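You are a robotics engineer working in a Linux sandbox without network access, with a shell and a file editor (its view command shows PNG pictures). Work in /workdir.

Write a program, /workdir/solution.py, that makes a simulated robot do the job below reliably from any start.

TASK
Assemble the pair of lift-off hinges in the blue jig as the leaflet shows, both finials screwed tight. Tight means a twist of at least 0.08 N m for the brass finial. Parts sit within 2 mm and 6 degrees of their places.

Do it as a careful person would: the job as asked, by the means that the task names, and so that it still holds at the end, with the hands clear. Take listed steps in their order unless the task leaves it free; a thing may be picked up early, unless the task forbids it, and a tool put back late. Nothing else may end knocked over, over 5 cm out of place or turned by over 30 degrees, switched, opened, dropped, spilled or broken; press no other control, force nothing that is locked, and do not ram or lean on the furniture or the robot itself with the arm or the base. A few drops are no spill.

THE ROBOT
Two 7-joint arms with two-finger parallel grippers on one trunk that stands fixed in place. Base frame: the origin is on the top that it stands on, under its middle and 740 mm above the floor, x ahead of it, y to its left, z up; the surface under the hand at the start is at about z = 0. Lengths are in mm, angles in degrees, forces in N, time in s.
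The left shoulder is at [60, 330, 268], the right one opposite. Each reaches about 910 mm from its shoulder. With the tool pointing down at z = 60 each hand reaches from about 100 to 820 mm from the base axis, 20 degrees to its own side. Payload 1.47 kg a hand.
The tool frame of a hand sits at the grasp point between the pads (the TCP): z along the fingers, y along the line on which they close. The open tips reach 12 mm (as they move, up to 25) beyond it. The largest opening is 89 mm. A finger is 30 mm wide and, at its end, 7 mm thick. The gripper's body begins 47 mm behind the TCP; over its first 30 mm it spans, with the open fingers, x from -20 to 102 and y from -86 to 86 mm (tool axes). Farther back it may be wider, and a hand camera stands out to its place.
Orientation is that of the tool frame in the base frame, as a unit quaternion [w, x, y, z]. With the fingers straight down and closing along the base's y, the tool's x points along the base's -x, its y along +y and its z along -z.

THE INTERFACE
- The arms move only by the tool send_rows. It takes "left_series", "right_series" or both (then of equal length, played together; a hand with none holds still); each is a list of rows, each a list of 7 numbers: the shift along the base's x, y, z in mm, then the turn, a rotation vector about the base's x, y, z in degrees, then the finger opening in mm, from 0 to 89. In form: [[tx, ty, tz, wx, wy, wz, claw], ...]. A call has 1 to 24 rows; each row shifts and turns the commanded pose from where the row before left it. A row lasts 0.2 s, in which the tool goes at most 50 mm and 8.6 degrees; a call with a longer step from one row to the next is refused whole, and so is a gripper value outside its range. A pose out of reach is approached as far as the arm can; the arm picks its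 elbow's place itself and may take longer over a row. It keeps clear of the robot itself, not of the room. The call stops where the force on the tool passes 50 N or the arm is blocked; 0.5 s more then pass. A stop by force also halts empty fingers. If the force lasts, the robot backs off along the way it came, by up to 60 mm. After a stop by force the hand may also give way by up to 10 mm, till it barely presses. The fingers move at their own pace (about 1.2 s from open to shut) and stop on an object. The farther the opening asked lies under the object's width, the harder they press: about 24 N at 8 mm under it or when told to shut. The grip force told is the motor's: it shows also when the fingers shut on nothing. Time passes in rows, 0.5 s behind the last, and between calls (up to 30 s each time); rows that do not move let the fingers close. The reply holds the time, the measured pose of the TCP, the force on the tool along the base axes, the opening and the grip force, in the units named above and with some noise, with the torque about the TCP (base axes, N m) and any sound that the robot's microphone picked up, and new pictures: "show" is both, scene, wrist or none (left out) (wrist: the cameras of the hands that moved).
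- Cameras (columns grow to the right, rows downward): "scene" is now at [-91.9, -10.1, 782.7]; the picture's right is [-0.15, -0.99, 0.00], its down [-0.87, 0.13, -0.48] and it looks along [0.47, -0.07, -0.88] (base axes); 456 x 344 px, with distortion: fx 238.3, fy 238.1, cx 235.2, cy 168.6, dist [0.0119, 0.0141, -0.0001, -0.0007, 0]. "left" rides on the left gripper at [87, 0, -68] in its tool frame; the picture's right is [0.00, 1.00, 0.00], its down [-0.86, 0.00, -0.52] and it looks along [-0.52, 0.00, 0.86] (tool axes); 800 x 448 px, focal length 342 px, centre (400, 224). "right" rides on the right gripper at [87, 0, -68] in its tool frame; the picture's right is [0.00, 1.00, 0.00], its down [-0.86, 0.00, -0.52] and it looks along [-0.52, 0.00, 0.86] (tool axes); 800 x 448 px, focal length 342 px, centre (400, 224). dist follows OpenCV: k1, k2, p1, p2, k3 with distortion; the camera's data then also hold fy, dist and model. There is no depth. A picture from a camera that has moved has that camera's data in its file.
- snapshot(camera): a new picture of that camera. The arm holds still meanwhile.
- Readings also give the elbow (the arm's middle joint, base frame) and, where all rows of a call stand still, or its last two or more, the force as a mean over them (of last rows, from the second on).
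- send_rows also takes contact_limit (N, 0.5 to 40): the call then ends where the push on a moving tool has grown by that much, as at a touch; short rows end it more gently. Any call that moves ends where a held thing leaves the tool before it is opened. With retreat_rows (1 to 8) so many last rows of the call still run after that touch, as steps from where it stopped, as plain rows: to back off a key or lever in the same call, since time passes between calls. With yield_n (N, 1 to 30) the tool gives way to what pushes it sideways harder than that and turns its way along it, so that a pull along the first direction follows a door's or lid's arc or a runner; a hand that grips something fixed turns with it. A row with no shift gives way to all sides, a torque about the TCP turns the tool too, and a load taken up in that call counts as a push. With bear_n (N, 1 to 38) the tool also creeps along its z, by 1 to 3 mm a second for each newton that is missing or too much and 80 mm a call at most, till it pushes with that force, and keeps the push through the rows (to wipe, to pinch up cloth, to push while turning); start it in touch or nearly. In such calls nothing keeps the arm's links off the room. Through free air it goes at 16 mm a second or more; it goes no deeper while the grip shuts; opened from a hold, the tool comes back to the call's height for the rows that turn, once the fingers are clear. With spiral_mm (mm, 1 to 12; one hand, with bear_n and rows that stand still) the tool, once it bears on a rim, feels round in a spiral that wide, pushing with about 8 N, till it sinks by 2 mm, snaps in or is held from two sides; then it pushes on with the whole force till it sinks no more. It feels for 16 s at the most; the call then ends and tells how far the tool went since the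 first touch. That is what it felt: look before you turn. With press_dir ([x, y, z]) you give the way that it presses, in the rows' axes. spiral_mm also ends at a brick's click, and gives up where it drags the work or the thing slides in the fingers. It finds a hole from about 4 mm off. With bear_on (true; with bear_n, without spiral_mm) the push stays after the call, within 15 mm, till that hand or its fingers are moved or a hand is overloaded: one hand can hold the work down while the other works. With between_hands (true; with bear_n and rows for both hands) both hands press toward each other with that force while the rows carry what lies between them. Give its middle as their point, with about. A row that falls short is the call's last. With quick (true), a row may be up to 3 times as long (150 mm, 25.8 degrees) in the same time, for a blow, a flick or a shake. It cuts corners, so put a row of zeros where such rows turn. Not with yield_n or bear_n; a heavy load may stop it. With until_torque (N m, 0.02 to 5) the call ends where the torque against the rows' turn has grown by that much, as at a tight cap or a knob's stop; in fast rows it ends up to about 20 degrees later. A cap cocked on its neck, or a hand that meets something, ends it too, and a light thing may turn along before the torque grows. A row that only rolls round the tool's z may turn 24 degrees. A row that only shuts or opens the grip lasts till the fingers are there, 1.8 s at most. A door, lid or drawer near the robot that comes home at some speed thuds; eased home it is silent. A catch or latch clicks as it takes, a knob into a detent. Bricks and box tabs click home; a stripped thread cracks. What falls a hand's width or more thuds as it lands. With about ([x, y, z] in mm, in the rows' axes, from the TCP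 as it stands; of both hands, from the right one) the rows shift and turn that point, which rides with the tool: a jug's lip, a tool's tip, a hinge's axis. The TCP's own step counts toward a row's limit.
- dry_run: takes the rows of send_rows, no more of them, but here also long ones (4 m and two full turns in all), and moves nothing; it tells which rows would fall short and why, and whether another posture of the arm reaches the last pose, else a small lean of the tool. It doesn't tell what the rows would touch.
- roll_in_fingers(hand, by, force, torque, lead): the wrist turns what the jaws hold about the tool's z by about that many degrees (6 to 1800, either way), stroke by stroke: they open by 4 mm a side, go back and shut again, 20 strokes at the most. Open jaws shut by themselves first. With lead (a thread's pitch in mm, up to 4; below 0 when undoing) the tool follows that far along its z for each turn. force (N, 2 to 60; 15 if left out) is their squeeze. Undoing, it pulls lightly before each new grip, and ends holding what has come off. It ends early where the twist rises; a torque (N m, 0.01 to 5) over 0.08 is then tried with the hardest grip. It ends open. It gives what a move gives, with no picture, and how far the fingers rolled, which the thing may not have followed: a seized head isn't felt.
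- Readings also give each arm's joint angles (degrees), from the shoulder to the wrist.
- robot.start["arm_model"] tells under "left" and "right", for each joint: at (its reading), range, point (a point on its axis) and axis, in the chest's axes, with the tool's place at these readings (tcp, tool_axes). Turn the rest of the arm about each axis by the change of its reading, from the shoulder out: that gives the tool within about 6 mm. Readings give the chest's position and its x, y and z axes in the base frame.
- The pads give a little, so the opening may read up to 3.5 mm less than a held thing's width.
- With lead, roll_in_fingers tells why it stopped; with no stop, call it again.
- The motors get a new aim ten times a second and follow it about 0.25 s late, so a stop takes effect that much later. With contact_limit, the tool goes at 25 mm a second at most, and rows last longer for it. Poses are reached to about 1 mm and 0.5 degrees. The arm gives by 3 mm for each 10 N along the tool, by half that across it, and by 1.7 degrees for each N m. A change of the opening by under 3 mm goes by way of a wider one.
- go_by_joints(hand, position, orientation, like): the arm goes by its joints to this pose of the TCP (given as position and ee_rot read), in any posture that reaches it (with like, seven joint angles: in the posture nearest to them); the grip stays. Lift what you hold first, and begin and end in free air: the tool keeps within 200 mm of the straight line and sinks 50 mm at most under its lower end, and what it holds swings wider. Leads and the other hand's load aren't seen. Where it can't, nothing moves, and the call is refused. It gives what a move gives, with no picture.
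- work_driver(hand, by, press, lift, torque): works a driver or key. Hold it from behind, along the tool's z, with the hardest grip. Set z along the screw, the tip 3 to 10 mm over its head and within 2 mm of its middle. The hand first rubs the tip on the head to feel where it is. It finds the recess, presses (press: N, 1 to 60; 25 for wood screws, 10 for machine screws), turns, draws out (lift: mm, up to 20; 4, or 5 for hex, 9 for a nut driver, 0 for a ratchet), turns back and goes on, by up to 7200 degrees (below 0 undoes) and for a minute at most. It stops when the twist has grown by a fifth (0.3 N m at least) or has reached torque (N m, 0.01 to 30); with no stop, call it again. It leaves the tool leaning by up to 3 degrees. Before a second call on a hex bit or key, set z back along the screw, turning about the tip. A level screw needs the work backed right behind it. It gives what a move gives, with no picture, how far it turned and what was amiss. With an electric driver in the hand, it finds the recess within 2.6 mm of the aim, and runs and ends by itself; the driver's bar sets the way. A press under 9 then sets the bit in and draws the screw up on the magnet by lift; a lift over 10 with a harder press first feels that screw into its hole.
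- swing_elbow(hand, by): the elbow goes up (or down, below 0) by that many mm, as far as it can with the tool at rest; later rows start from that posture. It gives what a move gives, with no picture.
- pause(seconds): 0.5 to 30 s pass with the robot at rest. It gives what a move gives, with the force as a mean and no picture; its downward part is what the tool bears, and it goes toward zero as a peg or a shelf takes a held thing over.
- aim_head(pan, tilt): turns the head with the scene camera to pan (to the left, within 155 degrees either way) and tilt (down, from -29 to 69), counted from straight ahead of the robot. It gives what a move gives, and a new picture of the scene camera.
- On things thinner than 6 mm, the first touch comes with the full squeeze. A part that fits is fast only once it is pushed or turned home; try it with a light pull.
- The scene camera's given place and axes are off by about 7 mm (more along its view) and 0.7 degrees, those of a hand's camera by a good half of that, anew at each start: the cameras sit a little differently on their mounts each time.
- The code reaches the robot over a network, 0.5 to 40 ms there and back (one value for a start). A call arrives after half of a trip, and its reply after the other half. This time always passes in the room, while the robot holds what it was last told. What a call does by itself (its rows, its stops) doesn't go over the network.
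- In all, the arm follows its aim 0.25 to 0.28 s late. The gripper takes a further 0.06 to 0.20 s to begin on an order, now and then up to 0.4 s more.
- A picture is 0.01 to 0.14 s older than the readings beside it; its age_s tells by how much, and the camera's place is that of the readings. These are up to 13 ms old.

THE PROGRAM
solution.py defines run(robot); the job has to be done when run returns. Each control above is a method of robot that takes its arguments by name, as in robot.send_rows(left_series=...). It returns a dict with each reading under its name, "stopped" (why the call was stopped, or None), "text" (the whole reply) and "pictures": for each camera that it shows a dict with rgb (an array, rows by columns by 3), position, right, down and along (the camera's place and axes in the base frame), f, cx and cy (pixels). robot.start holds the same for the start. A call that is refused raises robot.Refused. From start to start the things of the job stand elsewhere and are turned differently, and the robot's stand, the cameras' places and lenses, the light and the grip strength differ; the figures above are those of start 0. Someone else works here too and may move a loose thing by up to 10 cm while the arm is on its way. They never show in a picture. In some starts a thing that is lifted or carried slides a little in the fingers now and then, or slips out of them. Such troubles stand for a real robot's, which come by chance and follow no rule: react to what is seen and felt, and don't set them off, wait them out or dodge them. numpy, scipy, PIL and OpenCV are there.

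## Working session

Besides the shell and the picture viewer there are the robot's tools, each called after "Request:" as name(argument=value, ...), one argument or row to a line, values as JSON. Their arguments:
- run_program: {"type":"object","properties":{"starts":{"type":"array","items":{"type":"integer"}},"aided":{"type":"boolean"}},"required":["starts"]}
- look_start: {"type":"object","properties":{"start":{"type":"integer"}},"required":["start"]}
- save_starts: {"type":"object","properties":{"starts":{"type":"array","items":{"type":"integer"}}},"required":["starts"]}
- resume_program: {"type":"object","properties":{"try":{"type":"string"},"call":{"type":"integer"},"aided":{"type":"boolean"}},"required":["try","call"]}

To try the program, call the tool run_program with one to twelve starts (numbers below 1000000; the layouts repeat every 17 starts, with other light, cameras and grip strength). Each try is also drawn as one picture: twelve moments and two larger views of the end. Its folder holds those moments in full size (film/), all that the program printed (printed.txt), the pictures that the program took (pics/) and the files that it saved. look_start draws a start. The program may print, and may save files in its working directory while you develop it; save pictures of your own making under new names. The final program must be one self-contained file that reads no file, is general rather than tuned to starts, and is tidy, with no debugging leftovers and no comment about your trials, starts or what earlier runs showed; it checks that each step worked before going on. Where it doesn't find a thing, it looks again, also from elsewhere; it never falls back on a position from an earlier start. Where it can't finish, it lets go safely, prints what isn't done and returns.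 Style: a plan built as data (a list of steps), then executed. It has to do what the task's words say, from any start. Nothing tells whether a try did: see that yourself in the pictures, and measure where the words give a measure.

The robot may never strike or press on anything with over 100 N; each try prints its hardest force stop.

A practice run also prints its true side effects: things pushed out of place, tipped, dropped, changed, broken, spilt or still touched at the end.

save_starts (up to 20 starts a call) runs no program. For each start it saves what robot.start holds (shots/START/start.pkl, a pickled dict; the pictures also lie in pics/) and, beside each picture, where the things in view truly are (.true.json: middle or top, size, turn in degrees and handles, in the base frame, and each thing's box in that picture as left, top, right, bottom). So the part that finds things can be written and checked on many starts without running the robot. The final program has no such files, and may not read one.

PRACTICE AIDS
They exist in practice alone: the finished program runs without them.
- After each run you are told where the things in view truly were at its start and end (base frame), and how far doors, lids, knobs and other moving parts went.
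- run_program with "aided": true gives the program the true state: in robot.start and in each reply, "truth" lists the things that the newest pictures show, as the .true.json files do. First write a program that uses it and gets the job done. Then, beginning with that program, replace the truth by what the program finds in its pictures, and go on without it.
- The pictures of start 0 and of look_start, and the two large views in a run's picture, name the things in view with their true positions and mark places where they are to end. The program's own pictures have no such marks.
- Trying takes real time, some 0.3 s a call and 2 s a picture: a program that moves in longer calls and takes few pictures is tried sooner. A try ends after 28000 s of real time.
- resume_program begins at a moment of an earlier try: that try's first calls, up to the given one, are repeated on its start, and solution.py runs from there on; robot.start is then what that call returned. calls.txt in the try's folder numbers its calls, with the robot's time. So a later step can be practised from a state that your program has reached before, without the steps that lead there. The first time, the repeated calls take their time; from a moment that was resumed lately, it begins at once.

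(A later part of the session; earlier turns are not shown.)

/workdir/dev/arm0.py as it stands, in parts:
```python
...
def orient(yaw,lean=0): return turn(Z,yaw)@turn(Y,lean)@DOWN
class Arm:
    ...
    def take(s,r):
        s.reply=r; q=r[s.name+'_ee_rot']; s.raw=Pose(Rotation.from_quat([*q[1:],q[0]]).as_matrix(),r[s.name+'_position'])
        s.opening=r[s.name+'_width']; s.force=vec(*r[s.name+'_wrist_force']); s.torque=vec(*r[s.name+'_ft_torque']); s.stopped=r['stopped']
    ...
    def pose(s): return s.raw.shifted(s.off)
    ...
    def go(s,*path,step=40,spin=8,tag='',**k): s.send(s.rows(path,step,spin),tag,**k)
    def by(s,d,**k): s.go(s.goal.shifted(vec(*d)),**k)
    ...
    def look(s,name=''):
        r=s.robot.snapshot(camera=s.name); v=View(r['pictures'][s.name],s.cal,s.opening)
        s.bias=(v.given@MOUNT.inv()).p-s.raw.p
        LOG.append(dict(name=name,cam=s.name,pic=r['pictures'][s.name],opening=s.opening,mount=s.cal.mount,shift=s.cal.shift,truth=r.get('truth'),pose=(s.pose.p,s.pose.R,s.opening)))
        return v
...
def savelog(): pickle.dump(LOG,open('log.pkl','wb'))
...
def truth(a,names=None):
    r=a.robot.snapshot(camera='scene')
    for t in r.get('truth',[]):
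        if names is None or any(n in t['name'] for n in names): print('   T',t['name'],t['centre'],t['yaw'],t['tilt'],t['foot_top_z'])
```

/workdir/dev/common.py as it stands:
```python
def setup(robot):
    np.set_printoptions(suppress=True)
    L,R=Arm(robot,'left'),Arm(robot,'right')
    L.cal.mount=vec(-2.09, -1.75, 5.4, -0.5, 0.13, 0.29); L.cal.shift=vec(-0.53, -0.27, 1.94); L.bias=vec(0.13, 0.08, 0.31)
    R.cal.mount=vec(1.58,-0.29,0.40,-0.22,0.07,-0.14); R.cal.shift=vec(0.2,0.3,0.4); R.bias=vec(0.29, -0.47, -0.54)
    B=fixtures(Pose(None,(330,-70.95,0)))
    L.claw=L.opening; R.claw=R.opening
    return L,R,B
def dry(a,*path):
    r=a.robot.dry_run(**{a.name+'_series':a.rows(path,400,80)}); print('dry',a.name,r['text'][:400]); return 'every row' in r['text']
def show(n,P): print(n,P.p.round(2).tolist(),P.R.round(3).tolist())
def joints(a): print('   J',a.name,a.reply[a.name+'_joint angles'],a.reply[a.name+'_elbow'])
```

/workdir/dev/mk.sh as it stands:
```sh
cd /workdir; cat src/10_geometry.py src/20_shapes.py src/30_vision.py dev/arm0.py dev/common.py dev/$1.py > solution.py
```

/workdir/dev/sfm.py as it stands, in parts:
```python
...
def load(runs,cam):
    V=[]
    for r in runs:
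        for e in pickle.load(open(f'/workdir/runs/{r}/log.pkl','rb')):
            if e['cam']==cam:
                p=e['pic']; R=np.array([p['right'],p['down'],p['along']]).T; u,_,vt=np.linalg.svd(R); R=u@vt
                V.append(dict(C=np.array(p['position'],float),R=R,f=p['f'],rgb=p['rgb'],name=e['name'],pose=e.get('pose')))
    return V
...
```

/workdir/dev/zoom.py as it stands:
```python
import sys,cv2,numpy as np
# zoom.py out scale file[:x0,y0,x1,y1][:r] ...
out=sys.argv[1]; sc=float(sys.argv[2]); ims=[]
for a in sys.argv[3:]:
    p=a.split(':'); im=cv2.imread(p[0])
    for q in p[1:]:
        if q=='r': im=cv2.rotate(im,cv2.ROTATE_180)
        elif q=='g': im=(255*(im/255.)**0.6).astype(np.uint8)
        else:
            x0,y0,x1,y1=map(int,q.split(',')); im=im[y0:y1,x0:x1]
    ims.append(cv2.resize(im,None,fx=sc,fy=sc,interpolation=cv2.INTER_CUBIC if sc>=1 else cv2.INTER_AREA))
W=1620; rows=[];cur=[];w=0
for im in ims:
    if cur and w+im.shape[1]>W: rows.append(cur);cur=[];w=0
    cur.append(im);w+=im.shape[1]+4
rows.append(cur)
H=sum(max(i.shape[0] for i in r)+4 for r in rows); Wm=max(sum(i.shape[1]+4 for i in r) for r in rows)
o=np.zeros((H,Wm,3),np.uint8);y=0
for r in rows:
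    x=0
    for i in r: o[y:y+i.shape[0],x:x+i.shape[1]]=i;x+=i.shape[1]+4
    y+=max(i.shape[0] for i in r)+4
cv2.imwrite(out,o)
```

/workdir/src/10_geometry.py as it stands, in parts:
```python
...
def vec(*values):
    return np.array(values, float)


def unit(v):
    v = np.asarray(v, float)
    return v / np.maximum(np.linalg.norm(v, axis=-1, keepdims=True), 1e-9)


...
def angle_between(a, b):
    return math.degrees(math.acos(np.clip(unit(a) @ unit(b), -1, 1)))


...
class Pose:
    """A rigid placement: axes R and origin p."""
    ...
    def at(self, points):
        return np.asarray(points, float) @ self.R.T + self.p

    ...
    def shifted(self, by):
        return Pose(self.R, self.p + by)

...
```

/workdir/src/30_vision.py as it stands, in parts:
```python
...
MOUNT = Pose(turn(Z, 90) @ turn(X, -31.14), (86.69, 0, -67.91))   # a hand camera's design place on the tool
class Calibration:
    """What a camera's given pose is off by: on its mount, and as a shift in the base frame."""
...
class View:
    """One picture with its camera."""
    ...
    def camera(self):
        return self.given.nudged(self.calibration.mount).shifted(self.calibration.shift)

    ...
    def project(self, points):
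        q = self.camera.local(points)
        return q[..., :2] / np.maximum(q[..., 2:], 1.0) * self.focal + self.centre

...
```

```bash
cd /workdir && head -c 3500 runs/011_start0/printed.txt; ls runs/011_start0/pics/*.png; python3 dev/zoom.py /tmp/a.png 1.33 $(ls runs/011_start0/pics/*.png | head -11 | sed 's/$/:200,100,600,448/')
```

```text
r  t149.9 p[ 381.1 -328.8  250.8] e[1.1 1.2 0.8] er[-0.   0.2  0.2] F[ 0.9  0.1 -0.3] T[ 0.02 -0.04  0.01] w34.7 g0.1  
T [330.29, -109.88, 106.26] [[-0.004, -1.0, -0.005], [-1.0, 0.004, -0.009], [0.009, 0.005, -1.0]]
l  t153.3 p[ 327.7 -111.7  215. ] e[-2.6 -1.8 -1.3] er[-0.2 -0.  -0.3] F[-0.3  0.4 -1.5] T[ 0.03 -0.03  0.04] w2.9 g21.6  
held [25.6, -0.22, 96.07] [[-1.0, 0.008, 0.012], [0.008, 1.0, -0.0], [-0.012, -0.0, -1.0]]
pin [329.68, -136.93, 22.0] [[1.0, 0.0, -0.001], [0.0, 1.0, 0.001], [0.001, -0.001, 1.0]]
0.731898984564365 0.6914170604665871 0.7383669272318835 0.7200066417273324
l  t155.2 p[ 329.7 -109.5  148.2] e[-0.6  0.3 -0.1] er[-0.3  0.   0.1] F[ 0.2  0.7 -1.3] T[ 0.02 -0.01  0.01] w2.9 g21.4  
l down t156.2 p[ 329.5 -109.1  144.3] e[-0.9  0.5  0.1] er[-0.1  0.   0.1] F[ 0.1  0.7 -1.6] T[ 0.02 -0.01  0.01] w2.9 g21.1  
l down t157.3 p[ 329.7 -109.   140. ] e[-0.7  0.6 -0.2] er[-0.1  0.   0.1] F[-0.1  0.2 -2.2] T[ 0.05  0.   -0.03] w2.9 g21.2  
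l down t158.2 p[ 329.6 -109.1  136. ] e[-0.8  0.5 -0.2] er[-0.1  0.  -0.1] F[-0.1 -0.5 -0.8] T[ 0.01  0.   -0.03] w2.9 g21.6  
l down t159.1 p[ 329.5 -109.6  131.4] e[-0.9  0.  -0.8] er[0.  0.  0.1] F[ 0.8  1.2 -0.7] T[ 0.12 -0.02  0.  ] w2.9 g21.4  
l down t160.0 p[ 329.3 -109.3  126.9] e[-1.1  0.3 -1.3] er[-0.2 -0.   0.1] F[-0.7 -0.2 -1. ] T[0.07 0.01 0.  ] w2.9 g21.5  
l down t161.0 p[ 329.4 -109.6  124. ] e[-1.   0.  -0.2] er[ 0.  -0.1  0.1] F[-0.2  1.  -1.6] T[ 0.14 -0.02 -0.03] w2.9 g21.6  
l down t161.9 p[ 329.6 -109.5  119.5] e[-0.8  0.1 -0.7] er[-0.2 -0.   0.1] F[ 0.3  0.9 -1.5] T[ 0.06 -0.01  0.04] w2.9 g21.5  
l down t162.8 p[ 329.7 -109.2  116.2] e[-0.7  0.4  0. ] er[-0.1  0.   0.1] F[ 1.  -0.2 -1.1] T[ 0.01 -0.02  0.  ] w2.9 g21.1  
l down t163.7 p[ 330.3 -109.3  112.4] e[-0.1  0.3  0.2] er[-0.1  0.   0.1] F[ 0.   0.9 -0.8] T[ 0.04 -0.01  0.02] w2.9 g20.9  
l down t164.7 p[ 329.7 -109.2  107.3] e[-0.7  0.4 -0.9] er[-0.1  0.   0.1] F[ 0.4 -0.5 -2.4] T[ 0.03 -0.03 -0.02] w2.9 g22.0  
l down t165.6 p[ 330.5 -109.5  105.9] e[0.1 0.1 1.7] er[ 0.  -0.1  0.1] F[-0.4  1.   3.3] T[0.19 0.06 0.01] w2.9 g21.5  
l down t166.8 p[ 330.1 -109.5  105.9] e[-0.3  0.1  5.7] er[ 0.1 -0.2  0.1] F[ 1.   0.5 -0.2] T[ 0.01 -0.05  0.  ] w2.9 g21.6 stopped in row 2 (left hand): the force on the tool changed by as much as was asked; the commanded pose now lies on the row's line, as far along as the tool got 
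l grip t167.7 p[ 329.  -109.7  105.4] e[-0.9  0.1 -0.4] er[-0.3  0.3 -0.2] F[-0.1  0.3  0.3] T[ 0.    0.   -0.01] w20.1 g0.1  
l  t168.6 p[ 329.4 -110.   164.9] e[-0.5 -0.2 -0.9] er[-0.2  0.2 -0. ] F[-0.2 -0.3  0. ] T[-0.04  0.05  0.  ] w20.1 g0.1  
l  t171.2 p[329.5 250.3 279.3] e[-0.5  0.3 -0.7] er[-0.7  0.4 -0.3] F[0.1 1.  0.2] T[-0.03  0.01 -0.01] w20.1 g0.2  
r view t172.8 p[ 448.8 -309.2   70.6] e[2.8 2.4 3.2] er[0.  0.3 0.1] F[-0.3 -0.4  0.2] T[0.02 0.02 0.  ] w34.7 g0.0  
r view t174.6 p[ 465.6 -288.    77.2] e[0.5 0.1 0.7] er[-0. -0.  0.] F[0.5 0.2 0.5] T[0.04 0.   0.02] w34.7 g0.1  
r view t177.4 p[ 426.7 -293.1   51.6] e[2.1 1.5 0.8] er[ 0.1  0.  -0. ] F[ 0.4  0.7 -1.3] T[ 0.03  0.   -0.01] w34.7 g0.1  
[ 446.0580305  -269.65157718   -0.00009691] 0.7622379162793856
r  t179.2 p[ 447.3 -269.3   83.6] e[1.2 0.3 1.6] er[-0.1  0.2  0.3] F[-0.5 -0.4  0.3] T[0.02 0.01 0.  ] w34.7 g0.0  
r  t181.7 p[ 447.3 -268.    32.6] e[1.2 1.6 0.6] er[-0.1  0.2  0.1] F[-0.1  0.   0. ] T[0.03 0.   0.01] w34.7 g0.0  
r grip t183.0 p[ 447.2 -268.    32.6] e[1.1 1.6 0.6] er[-0.1  0.2  0.1] F[-0.7 -0.3 -0.runs/011_start0/pics/156_right.png
runs/011_start0/pics/161_left.png
runs/011_start0/pics/163_left.png
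runs/011_start0/pics/177_left.png
runs/011_start0/pics/180_left.png
runs/011_start0/pics/184_right.png
runs/011_start0/pics/186_right.png
runs/011_start0/pics/188_right.png
runs/011_start0/pics/193_right.png
runs/011_start0/pics/195_right.png
runs/011_start0/pics/200_left.png
runs/011_start0/pics/203_left.png
runs/011_start0/pics/204_scene.png
```

View /tmp/a.png

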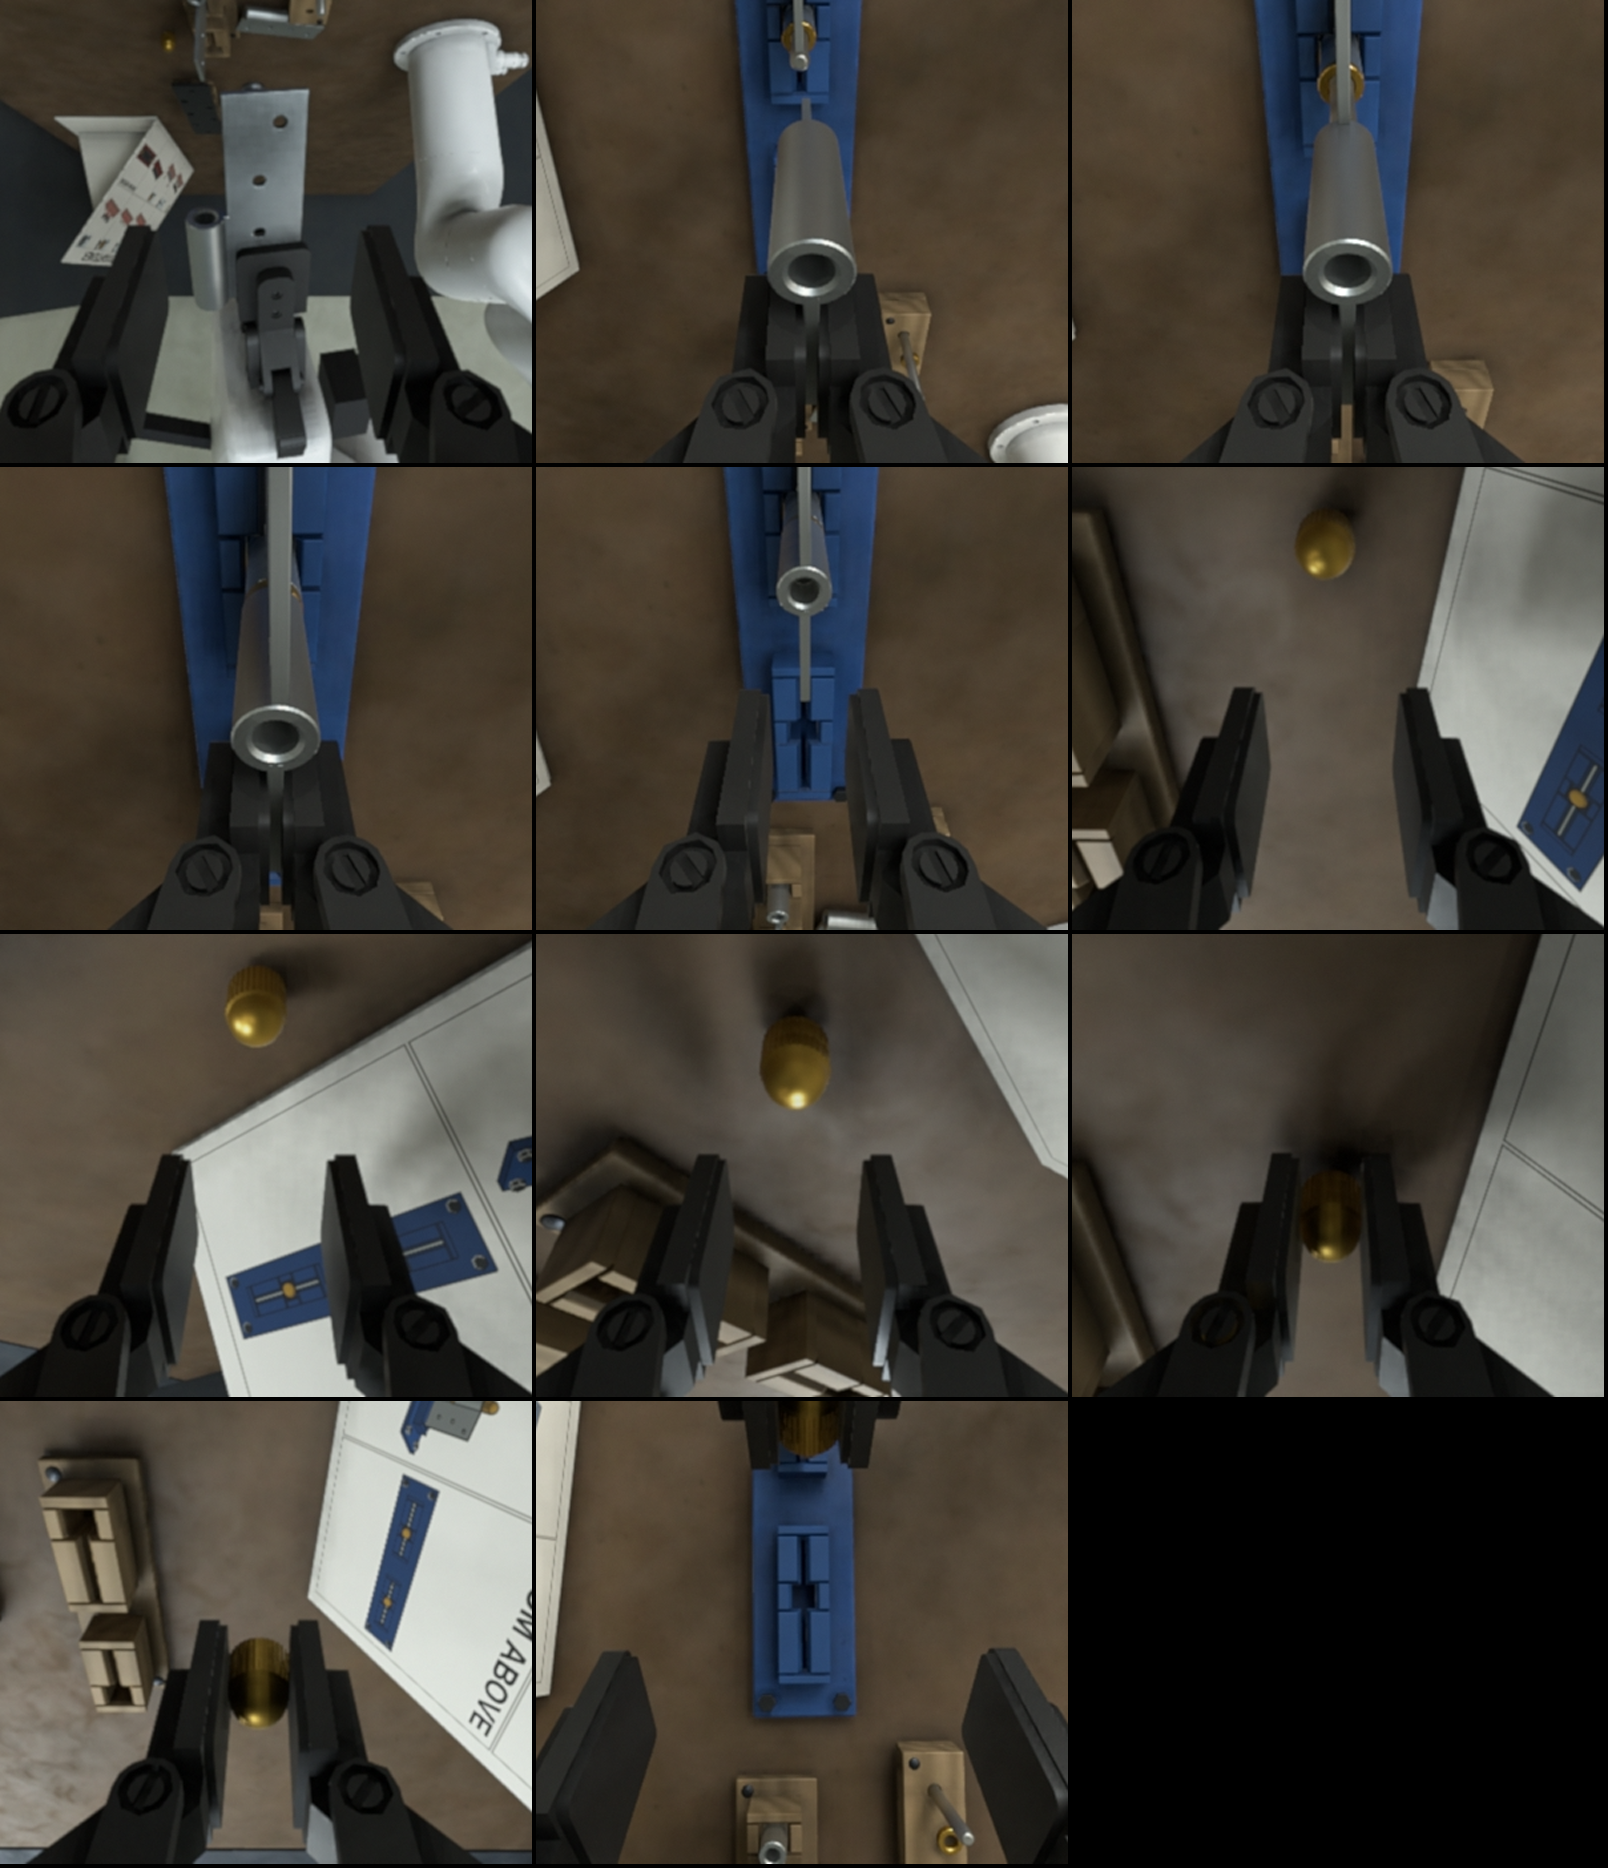

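```bash
cd /workdir && tail -14 runs/011_start0/calls.txt; cat > dev/e9.py <<'EOF'
def run(robot):
    L,R,B=setup(robot); J=B['jig'].pose
    R.claw=0; L.claw=80
    R.go(Pose(orient(-180),(340,-200,260)),Pose(orient(-270,-30),(330,-150,260)),Pose(orient(-270,-80),(330,-100,260)))
    p=R.pose.at((0,0,22))
    for yaw,lean in((90,20),(90,45)):
        O2=orient(yaw,lean); d=unit(O2@MOUNT.R@vec(0,-.3,1)); P=Pose(O2,p-d*100-O2@MOUNT.p)
        if dry(L,P): L.go(P.shifted(vec(0,40,40))); L.go(P,contact_limit=8); L.look('side'); show('Rtool',R.pose)
    L.go(Pose(orient(90),(330,250,280)))
    R.go(Pose(orient(-270,-30),(330,-150,260)),Pose(orient(-180),(330,-137,230)))
    T=Pose(orient(-180),J.at((0,-66,110+32.6)))
    R.go(T.shifted(vec(0,0,30))); R.look('over'); R.go(T.shifted(vec(0,0,5)),step=10)
    for i in range(10):
        R.by((0,0,-2),step=1,contact_limit=5,tag='down')
        if R.stopped: break
    R.look('in'); truth(R,['finial'])
    for i in range(4):
        r=robot.roll_in_fingers(hand='right',by=360,lead=1.0,torque=0.12); R.take(r); print(r['text']); truth(R,['finial'])
    R.look('after')
    savelog()
EOF
sh dev/mk.sh e9
```

```text
159 179.2 s send_rows
160 181.7 s send_rows
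161 183.0 s send_rows
162 183.0 s snapshot
163 184.4 s send_rows
164 184.4 s snapshot
165 186.3 s send_rows
166 186.3 s dry_run
167 195.9 s send_rows
168 196.0 s snapshot
169 196.0 s dry_run
170 197.6 s send_rows
171 197.6 s snapshot
172 197.6 s snapshot
```

Request:
resume_program(
  try="runs/011_start0",
  call=163,
  aided=true,
)

```text
start 0: the program ran to its end; ended at 246 s after 35 calls; force stops 0; side effects: none; picture: runs/012_start0/film.png
truly, at the start (base frame, mm): frame leaf middle [350.0, 169.0, 58.0], turned 90.0 degrees; steel pivot pin middle [245.0, 125.0, 46.0], turned -90.0 degrees; door leaf middle [271.0, 269.0, 7.0], turned 69.0 degrees; frame leaf middle [350.0, -309.0, 58.0], turned -90.0 degrees; steel pivot pin middle [245.0, -265.0, 46.0], turned -90.0 degrees; door leaf middle [373.0, -471.0, 5.0], turned -67.0 degrees; brass finial middle [408.0, 295.0, 13.0], turned -129.0 degrees; brass finial middle [446.0, -269.0, 13.0], turned 63.0 degrees; leaflet middle [590.0, -154.0, 133.0], turned -95.0 degrees
truly, at the end (base frame, mm): frame leaf middle [350.0, 169.0, 58.0], turned 90.0 degrees; steel pivot pin middle [245.0, 125.0, 46.0], turned -90.0 degrees; door leaf middle [271.0, 269.0, 7.0], turned 69.0 degrees; frame leaf middle [330.0, -157.0, 60.0], turned -90.0 degrees; steel pivot pin middle [330.0, -136.0, 60.0], turned -95.0 degrees; brass bearing ring middle [330.0, -136.0, 60.0], turned -104.0 degrees; door leaf middle [443.0, -95.0, 5.0], turned 3.0 degrees; brass finial middle [408.0, 295.0, 13.0], turned -129.0 degrees; brass finial middle [446.0, 76.0, 9.0], turned -102.0 degrees; leaflet middle [590.0, -154.0, 133.0], turned -95.0 degrees; grooved roller middle [310.0, 460.0, 9.0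], turned -90.0 degrees; grooved roller middle [242.0, 495.0, 9.0], turned -90.0 degrees; black bridge plate middle [400.0, 520.0, 21.0], turned -90.0 degrees; grooved roller middle [310.0, 530.0, 9.0], turned -90.0 degrees; grooved roller middle [242.0, 565.0, 9.0], turned -90.0 degrees; grooved roller middle [310.0, 600.0, 9.0], turned -90.0 degrees
t_ft_torque: [0.0, -0.04, -0.01]
right_width: 0.0
right_finger_force: 19.3
right_joint angles: [54.6, -19.5, -19.2, 152.2, -8.5, 46.8, -17.5]
right_elbow: [44.6, -382.1, 559.2]
chest position: [-0.2, 0.0, 268.0]
chest axes: [[1.0, 0.0, 0.0], [0.0, 1.0, 0.0], [0.0, 0.0, 1.0]]
head pan, tilt: [-8.5, 61.5]
fingers rolled: 0.0
strokes: 0
stopped: the jaws are shut, and hold nothing
   T brass finial [408.0, 295.0, 13.0] -129.0 0 [0.0, 26.0]
   T brass finial [446.0, 76.0, 9.0] -102.0 90 [-3.0, 21.0]
time: 243.6
left_position: [329.5, 250.0, 278.1]
left_ee_rot: [0.002, 0.71, -0.705, 0.002]
left_wrist_force: [0.2, -0.3, -0.4]
left_mean force: [0.05, 0.09, 0.05]
left_ft_torque: [-0.01, 0.02, -0.01]
left_width: 79.9
left_finger_force: 0.0
left_joint angles: [-4.5, -41.4, 15.6, 142.5, 10.8, 78.0, -84.5]
left_elbow: [-91.8, 303.6, 521.1]
right_position: [330.7, -135.6, 134.6]
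right_ee_rot: [-0.001, 0.867, 0.499, 0.0]
right_wrist_force: [-1.1, -0.1, 0.2]
right_mean force: [-0.04, 0.12, 0.06]
right_ft_torque: [0.02, 0.03, 0.0]
right_width: 0.0
right_finger_force: 19.7
right_joint angles: [54.6, -19.5, -19.2, 152.2, -8.5, 46.7, -17.5]
right_elbow: [44.6, -382.1, 559.2]
chest position: [-0.2, 0.0, 268.0]
chest axes: [[1.0, 0.0, 0.0], [0.0, 1.0, 0.0], [0.0, 0.0, 1.0]]
head pan, tilt: [-8.5, 61.5]
fingers rolled: 0.0
strokes: 0
stopped: the jaws are shut, and hold nothing
   T brass finial [408.0, 295.0, 13.0] -129.0 0 [0.0, 26.0]
   T brass finial [446.0, 76.0, 9.0] -102.0 90 [-3.0, 21.0]
time: 245.7
left_position: [329.5, 250.0, 278.1]
left_ee_rot: [0.002, 0.71, -0.705, 0.002]
left_wrist_force: [0.7, -0.6, 0.1]
left_mean force: [0.13, -0.12, -0.12]
left_ft_torque: [-0.01, -0.02, 0.03]
left_width: 79.9
left_finger_force: 0.0
left_joint angles: [-4.5, -41.4, 15.6, 142.5, 10.8, 78.0, -84.5]
left_elbow: [-91.8, 303.6, 521.1]
right_position: [330.7, -135.6, 134.6]
right_ee_rot: [-0.001, 0.867, 0.499, 0.0]
right_wrist_force: [-0.2, 0.4, 0.2]
right_mean force: [-0.02, -0.1, 0.11]
right_ft_torque: [-0.03, 0.02, -0.01]
right_width: 0.0
right_finger_force: 20.2
right_joint angles: [54.6, -19.5, -19.2, 152.2, -8.5, 46.7, -17.5]
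right_elbow: [44.6, -382.1, 559.2]
chest position: [-0.2, 0.0, 268.0]
chest axes: [[1.0, 0.0, 0.0], [0.0, 1.0, 0.0], [0.0, 0.0, 1.0]]
head pan, tilt: [-8.5, 61.5]
fingers rolled: 0.0
strokes: 0
stopped: the jaws are shut, and hold nothing
   T brass finial [408.0, 295.0, 13.0] -129.0 0 [0.0, 26.0]
   T brass finial [446.0, 76.0, 9.0] -102.0 90 [-3.0, 21.0]
```

```bash
cd /workdir && grep -v -E "^(left_|right_|chest|head)" runs/012_start0/printed.txt | head -70; ls runs/012_start0/pics/*.png;  python3 dev/zoom.py /tmp/a.png 1 $(ls runs/012_start0/pics/*_{left,right}.png)
```

```text
r  t194.5 p[329.9 -99.6 259.6] e[-0.1  0.4 -0.4] er[-0.1 -0.2  0. ] F[ 0.5  0.5 -0.6] T[0.   0.04 0.01] w16.6 g23.8  
dry left every row is in reach
l  t196.3 p[330.3  29.8 300.2] e[ 0.4 -0.2 -1.6] er[0.  0.1 0.2] F[-0.1  0.6 -0.5] T[-0.05  0.01  0.01] w79.9 g0.2  
l  t199.0 p[330.1 -10.4 260.8] e[ 0.2 -0.4 -1. ] er[-0.1 -0.   0.3] F[ 0.7 -0.1  0.9] T[0.01 0.03 0.  ] w79.9 g0.0  
Rtool [329.89, -99.57, 259.56] [[0.004, -1.0, 0.0], [-0.175, -0.0, 0.985], [-0.985, -0.004, -0.175]]
dry left every row is in reach
l  t200.4 p[329.8  26.8 272.3] e[-0.1  0.6 -0.2] er[-0.1 -0.2  0.4] F[ 0.   0.7 -0.4] T[ 0.   -0.01  0.01] w79.9 g0.0  
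l  t203.2 p[329.2 -13.1 233.1] e[-0.7  0.7  0.6] er[ 0.  -0.1  0.3] F[ 0.8 -0.1 -0.7] T[ 0.   -0.01 -0.02] w79.9 g0.1  
Rtool [329.89, -99.57, 259.56] [[0.004, -1.0, 0.0], [-0.175, -0.0, 0.985], [-0.985, -0.004, -0.175]]
l  t205.2 p[328.9 250.1 280.5] e[-1.1  0.1  0.5] er[-0.5  0.   0.5] F[0.5 0.5 0.1] T[ 0.01  0.   -0.02] w79.9 g0.0  
r  t209.5 p[ 329.8 -136.7  229.4] e[-0.2  0.3 -0.6] er[ 0.1  0.  -0. ] F[0.3 0.7 0. ] T[ 0.    0.01 -0.03] w16.6 g24.1  
r  t210.4 p[ 329.8 -137.1  171.6] e[-0.2 -0.1 -1. ] er[ 0.2 -0.   0.1] F[-0.5  0.3 -0.5] T[-0.03  0.02  0.  ] w16.6 g23.9  
r  t211.6 p[ 329.7 -136.6  146.5] e[-0.3  0.4 -1.1] er[ 0.2  0.  -0. ] F[ 1.   0.4 -2. ] T[-0.02 -0.02 -0.01] w16.6 g24.3  
r down t212.5 p[ 330.1 -136.5  143.8] e[ 0.1  0.5 -1.8] er[ 0.2  0.  -0. ] F[ 0.  -0.2  0.6] T[-0.03 -0.01  0.03] w16.6 g23.9  
r down t213.4 p[ 329.3 -136.1  142. ] e[-0.7  0.9 -1.6] er[ 0.2  0.  -0. ] F[ 0.5 -0.5 -0.4] T[-0.01 -0.01  0.03] w16.6 g24.1  
r down t214.3 p[ 330.  -136.4  139.6] e[-0.   0.6 -2. ] er[ 0.2  0.  -0. ] F[-0.5  1.4  0. ] T[-0.02  0.   -0.01] w16.6 g24.1  
r down t215.3 p[ 330.  -136.5  138.2] e[-0.   0.5 -1.4] er[ 0.2  0.  -0. ] F[-0.5  0.5  0.4] T[ 0.01  0.02 -0.02] w16.6 g23.9  
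r down t216.2 p[ 329.8 -136.5  135.7] e[-0.2  0.5 -1.9] er[ 0.2  0.  -0. ] F[-0.4  0.1 -0.8] T[-0.01  0.03 -0.02] w16.6 g24.3  
r down t217.1 p[ 330.2 -136.2  135.3] e[ 0.2  0.8 -0.3] er[ 0.1  0.  -0. ] F[-0.5 -1.   2. ] T[-0.05 -0.03 -0.01] w16.6 g23.5  
r down t218.1 p[ 330.8 -136.1  135.3] e[0.8 0.9 1.7] er[ 0.1 -0.1 -0. ] F[ 0.5 -0.7  4.4] T[-0.08  0.03 -0.02] w16.6 g23.6  
r down t219.0 p[ 331.5 -135.9  135.1] e[1.5 1.1 3.5] er[ 0.1 -0.2 -0. ] F[-1.1 -0.3  8.3] T[-0.13  0.    0.  ] w16.6 g24.0  
r down t220.4 p[ 331.2 -135.4  135.1] e[1.2 1.6 5.5] er[ 0.2 -0.3 -0. ] F[-0.1  0.1  1. ] T[-0.02 -0.01 -0.04] w16.6 g23.6 stopped in row 2 (right hand): the force on the tool changed by as much as was asked; the commanded pose now lies on the row's line, as far along as the tool got 
   T brass finial [408.0, 295.0, 13.0] -129.0 0 [0.0, 26.0]
   T brass finial [330.0, -135.0, 115.0] -28.0 1 [102.0, 128.0]
time: 239.5
fingers rolled: 120.0
strokes: 2
stopped: the grip shut on nothing
   T brass finial [408.0, 295.0, 13.0] -129.0 0 [0.0, 26.0]
   T brass finial [446.0, 76.0, 9.0] -102.0 90 [-3.0, 21.0]
time: 241.6
fingers rolled: 0.0
strokes: 0
stopped: the jaws are shut, and hold nothing
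   T brass finial [408.0, 295.0, 13.0] -129.0 0 [0.0, 26.0]
   T brass finial [446.0, 76.0, 9.0] -102.0 90 [-3.0, 21.0]
time: 243.6
fingers rolled: 0.0
strokes: 0
stopped: the jaws are shut, and hold nothing
   T brass finial [408.0, 295.0, 13.0] -129.0 0 [0.0, 26.0]
   T brass finial [446.0, 76.0, 9.0] -102.0 90 [-3.0, 21.0]
time: 245.7
fingers rolled: 0.0
strokes: 0
stopped: the jaws are shut, and hold nothing
   T brass finial [408.0, 295.0, 13.0] -129.0 0 [0.0, 26.0]
   T brass finial [446.0, 76.0, 9.0] -102.0 90 [-3.0, 21.0]
runs/012_start0/pics/203_left.png
runs/012_start0/pics/208_left.png
runs/012_start0/pics/212_right.png
runs/012_start0/pics/224_right.png
runs/012_start0/pics/225_scene.png
runs/012_start0/pics/228_scene.png
runs/012_start0/pics/230_scene.png
runs/012_start0/pics/232_scene.png
runs/012_start0/pics/234_scene.png
runs/012_start0/pics/235_right.png
```

View /tmp/a.png

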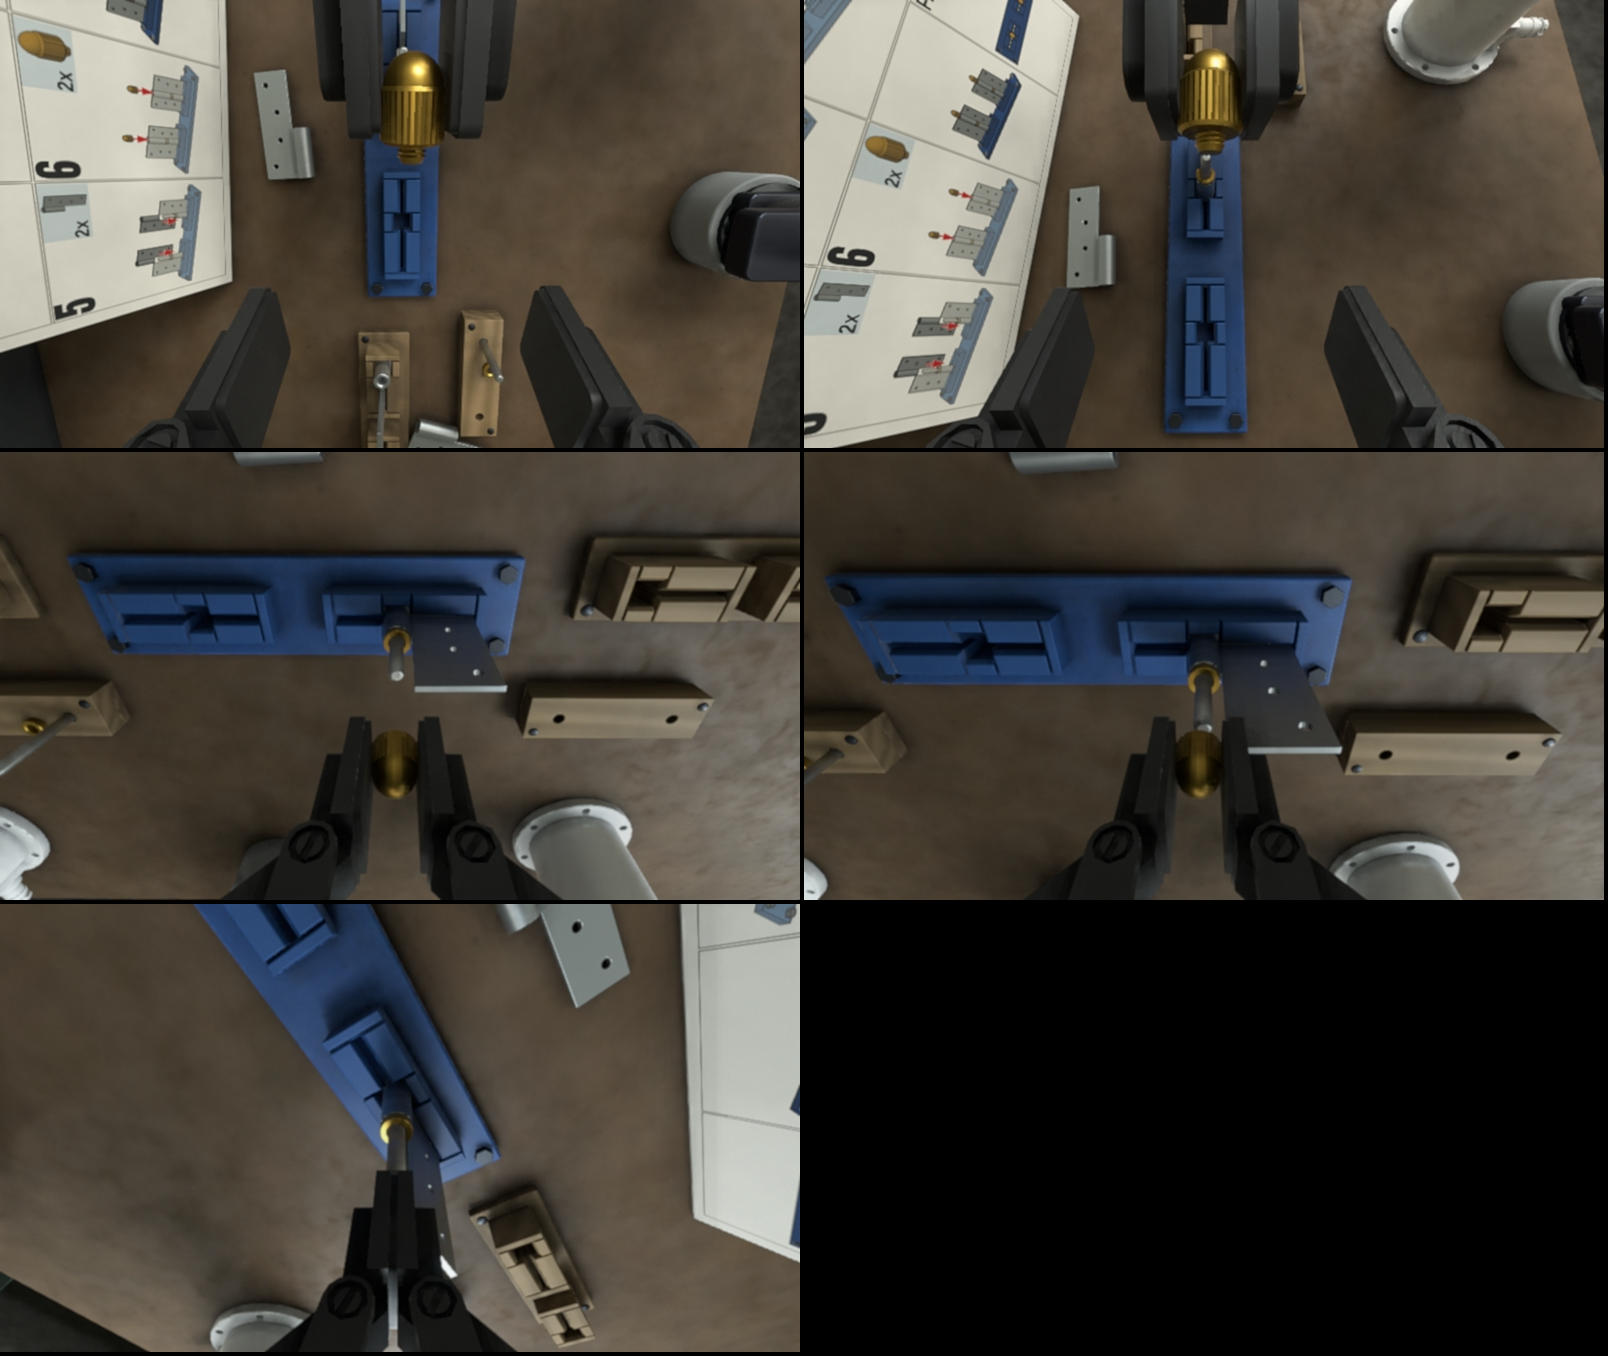

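View /workdir/runs/012_start0/film.png

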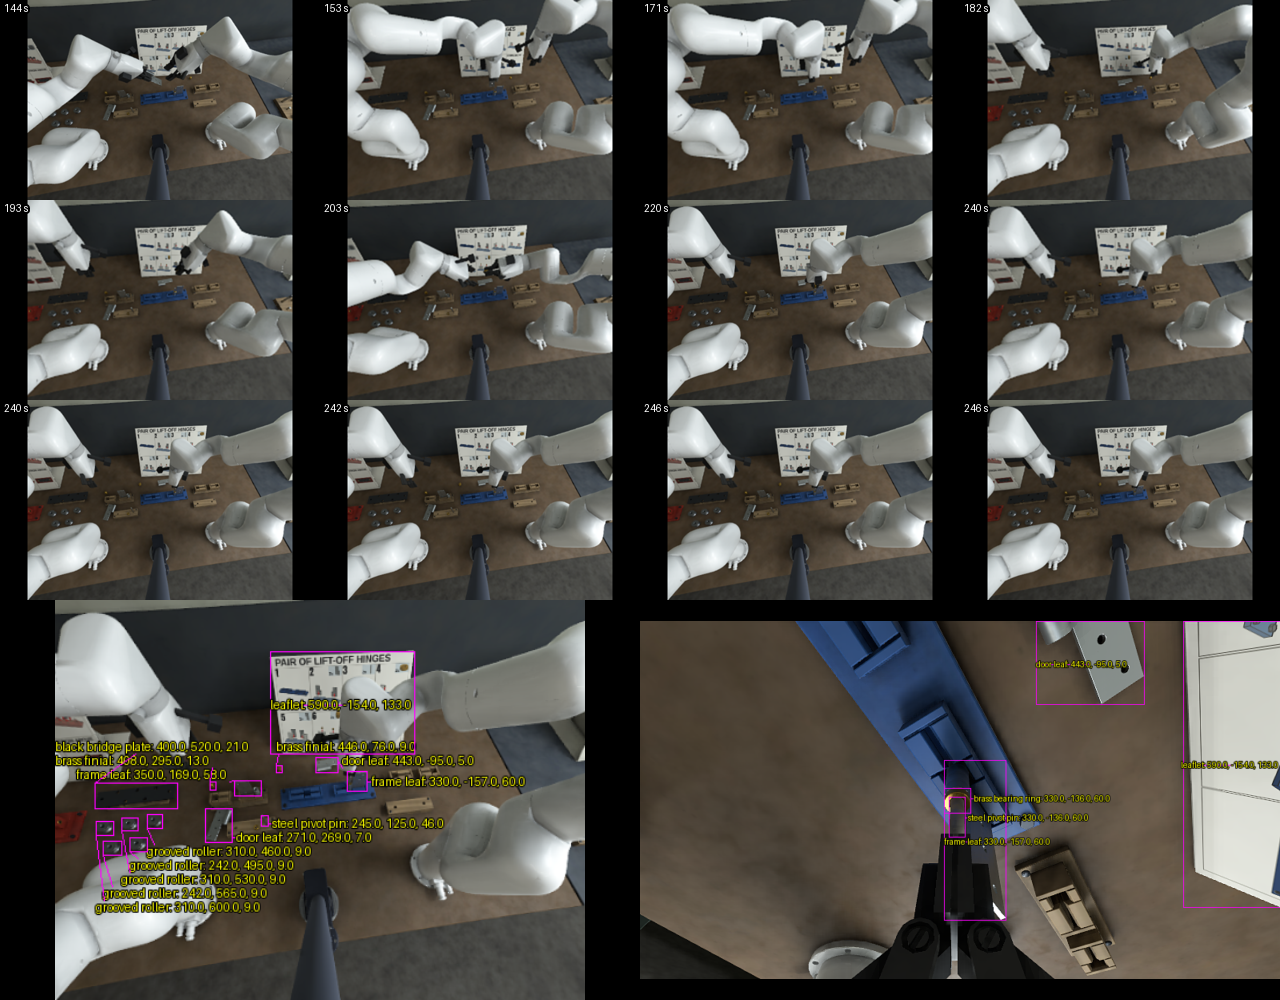

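```bash
cd /workdir && diff <(head -165 runs/012_start0/calls.txt) <(head -165 runs/011_start0/calls.txt) | head -60; ls runs/012_start0/film
```

```text
135,165c135,165
< 135 155.2 s snapshot
< 136 156.5 s send_rows
< 137 157.7 s send_rows
< 138 158.8 s send_rows
< 139 159.9 s send_rows
< 140 161.1 s send_rows
< 141 162.3 s send_rows
< 142 163.5 s send_rows
< 143 164.8 s send_rows
< 144 165.9 s send_rows
< 145 167.0 s send_rows
< 146 168.2 s send_rows
< 147 169.4 s send_rows
< 148 169.4 s snapshot
< 149 170.5 s send_rows
< 150 171.4 s send_rows
< 151 171.5 s snapshot
< 152 174.1 s send_rows
< 153 175.7 s send_rows
< 154 175.7 s snapshot
< 155 177.4 s send_rows
< 156 177.4 s snapshot
< 157 180.2 s send_rows
< 158 180.2 s snapshot
< 159 182.0 s send_rows
< 160 184.5 s send_rows
< 161 185.8 s send_rows
< 162 185.8 s snapshot
< 163 187.3 s send_rows
< 164 192.6 s send_rows
< 165 194.5 s send_rows
---
> 135 155.3 s snapshot
> 136 156.2 s send_rows
> 137 157.3 s send_rows
> 138 158.2 s send_rows
> 139 159.1 s send_rows
> 140 160.0 s send_rows
> 141 161.0 s send_rows
> 142 161.9 s send_rows
> 143 162.8 s send_rows
> 144 163.7 s send_rows
> 145 164.7 s send_rows
> 146 165.6 s send_rows
> 147 166.8 s send_rows
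> 148 166.8 s snapshot
> 149 167.7 s send_rows
> 150 168.6 s send_rows
> 151 168.6 s snapshot
> 152 171.2 s send_rows
> 153 172.8 s send_rows
> 154 172.8 s snapshot
> 155 174.6 s send_rows
> 156 174.7 s snapshot
> 157 177.4 s send_rows
> 158 177.4 s snapshot
> 159 179.2 s send_rows
> 160 181.7 s send_rows
> 161 183.0 s send_rows
00_144s.png
01_153s.png
02_171s.png
03_182s.png
04_193s.png
05_203s.png
06_220s.png
07_240s.png
08_240s.png
09_242s.png
10_246s.png
11_246s.png
```

```bash
cd /workdir && cat src/10_geometry.py src/20_shapes.py src/30_vision.py dev/arm0.py > /tmp/lib0.py && cat > /tmp/f.py <<'EOF'
import sys; sys.path.insert(0,'/tmp')
from lib0 import *
log=pickle.load(open('runs/012_start0/log.pkl','rb'))
T=Pose([[0.004, -1.0, 0.0], [-0.175, -0.0, 0.985], [-0.985, -0.004, -0.175]],[329.89, -99.57, 259.56])
ims=[]
for e in log[:2]:
    c=Calibration(); c.mount=e['mount']; c.shift=e['shift']; v=View(e['pic'],c)
    # rectify onto the plane through the tool axis that faces the camera
    ax=T.R[:,2]; o=T.at((0,0,32.6)); n=v.camera.p-o; n=unit(n-ax*(n@ax)); u=np.cross(ax,n)
    print('view angle to axis',angle_between(v.camera.p-T.at((0,0,20)),ax))
    S=20; a,b=np.meshgrid(np.arange(-16,16,1/S),np.arange(32,-6,-1/S))
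    P=o+a[...,None]*u-b[...,None]*ax; px=v.project(P).astype(np.float32)
    im=cv2.remap(v.rgb[...,::-1].copy(),px[...,0],px[...,1],cv2.INTER_CUBIC); im=(255*(im/255.)**0.7).astype(np.uint8)
    for z in range(-4,31,2):
        y=int((32-z)*S); cv2.line(im,(0,y),(60,y),(255,255,255),1); cv2.putText(im,str(z),(62,y+4),0,0.45,(255,255,255))
        cv2.line(im,(120,y),(520,y),(255,128,0),1) if z%4==0 else None
    for x in range(-12,13,2): cv2.line(im,(int((x+16)*S),720),(int((x+16)*S),760),(255,255,255),1)
    ims.append(im)
cv2.imwrite('/tmp/a.png',np.hstack(ims))
EOF
python3 /tmp/f.py
```

```text
view angle to axis 93.46553934389493
view angle to axis 68.41511679920248
```

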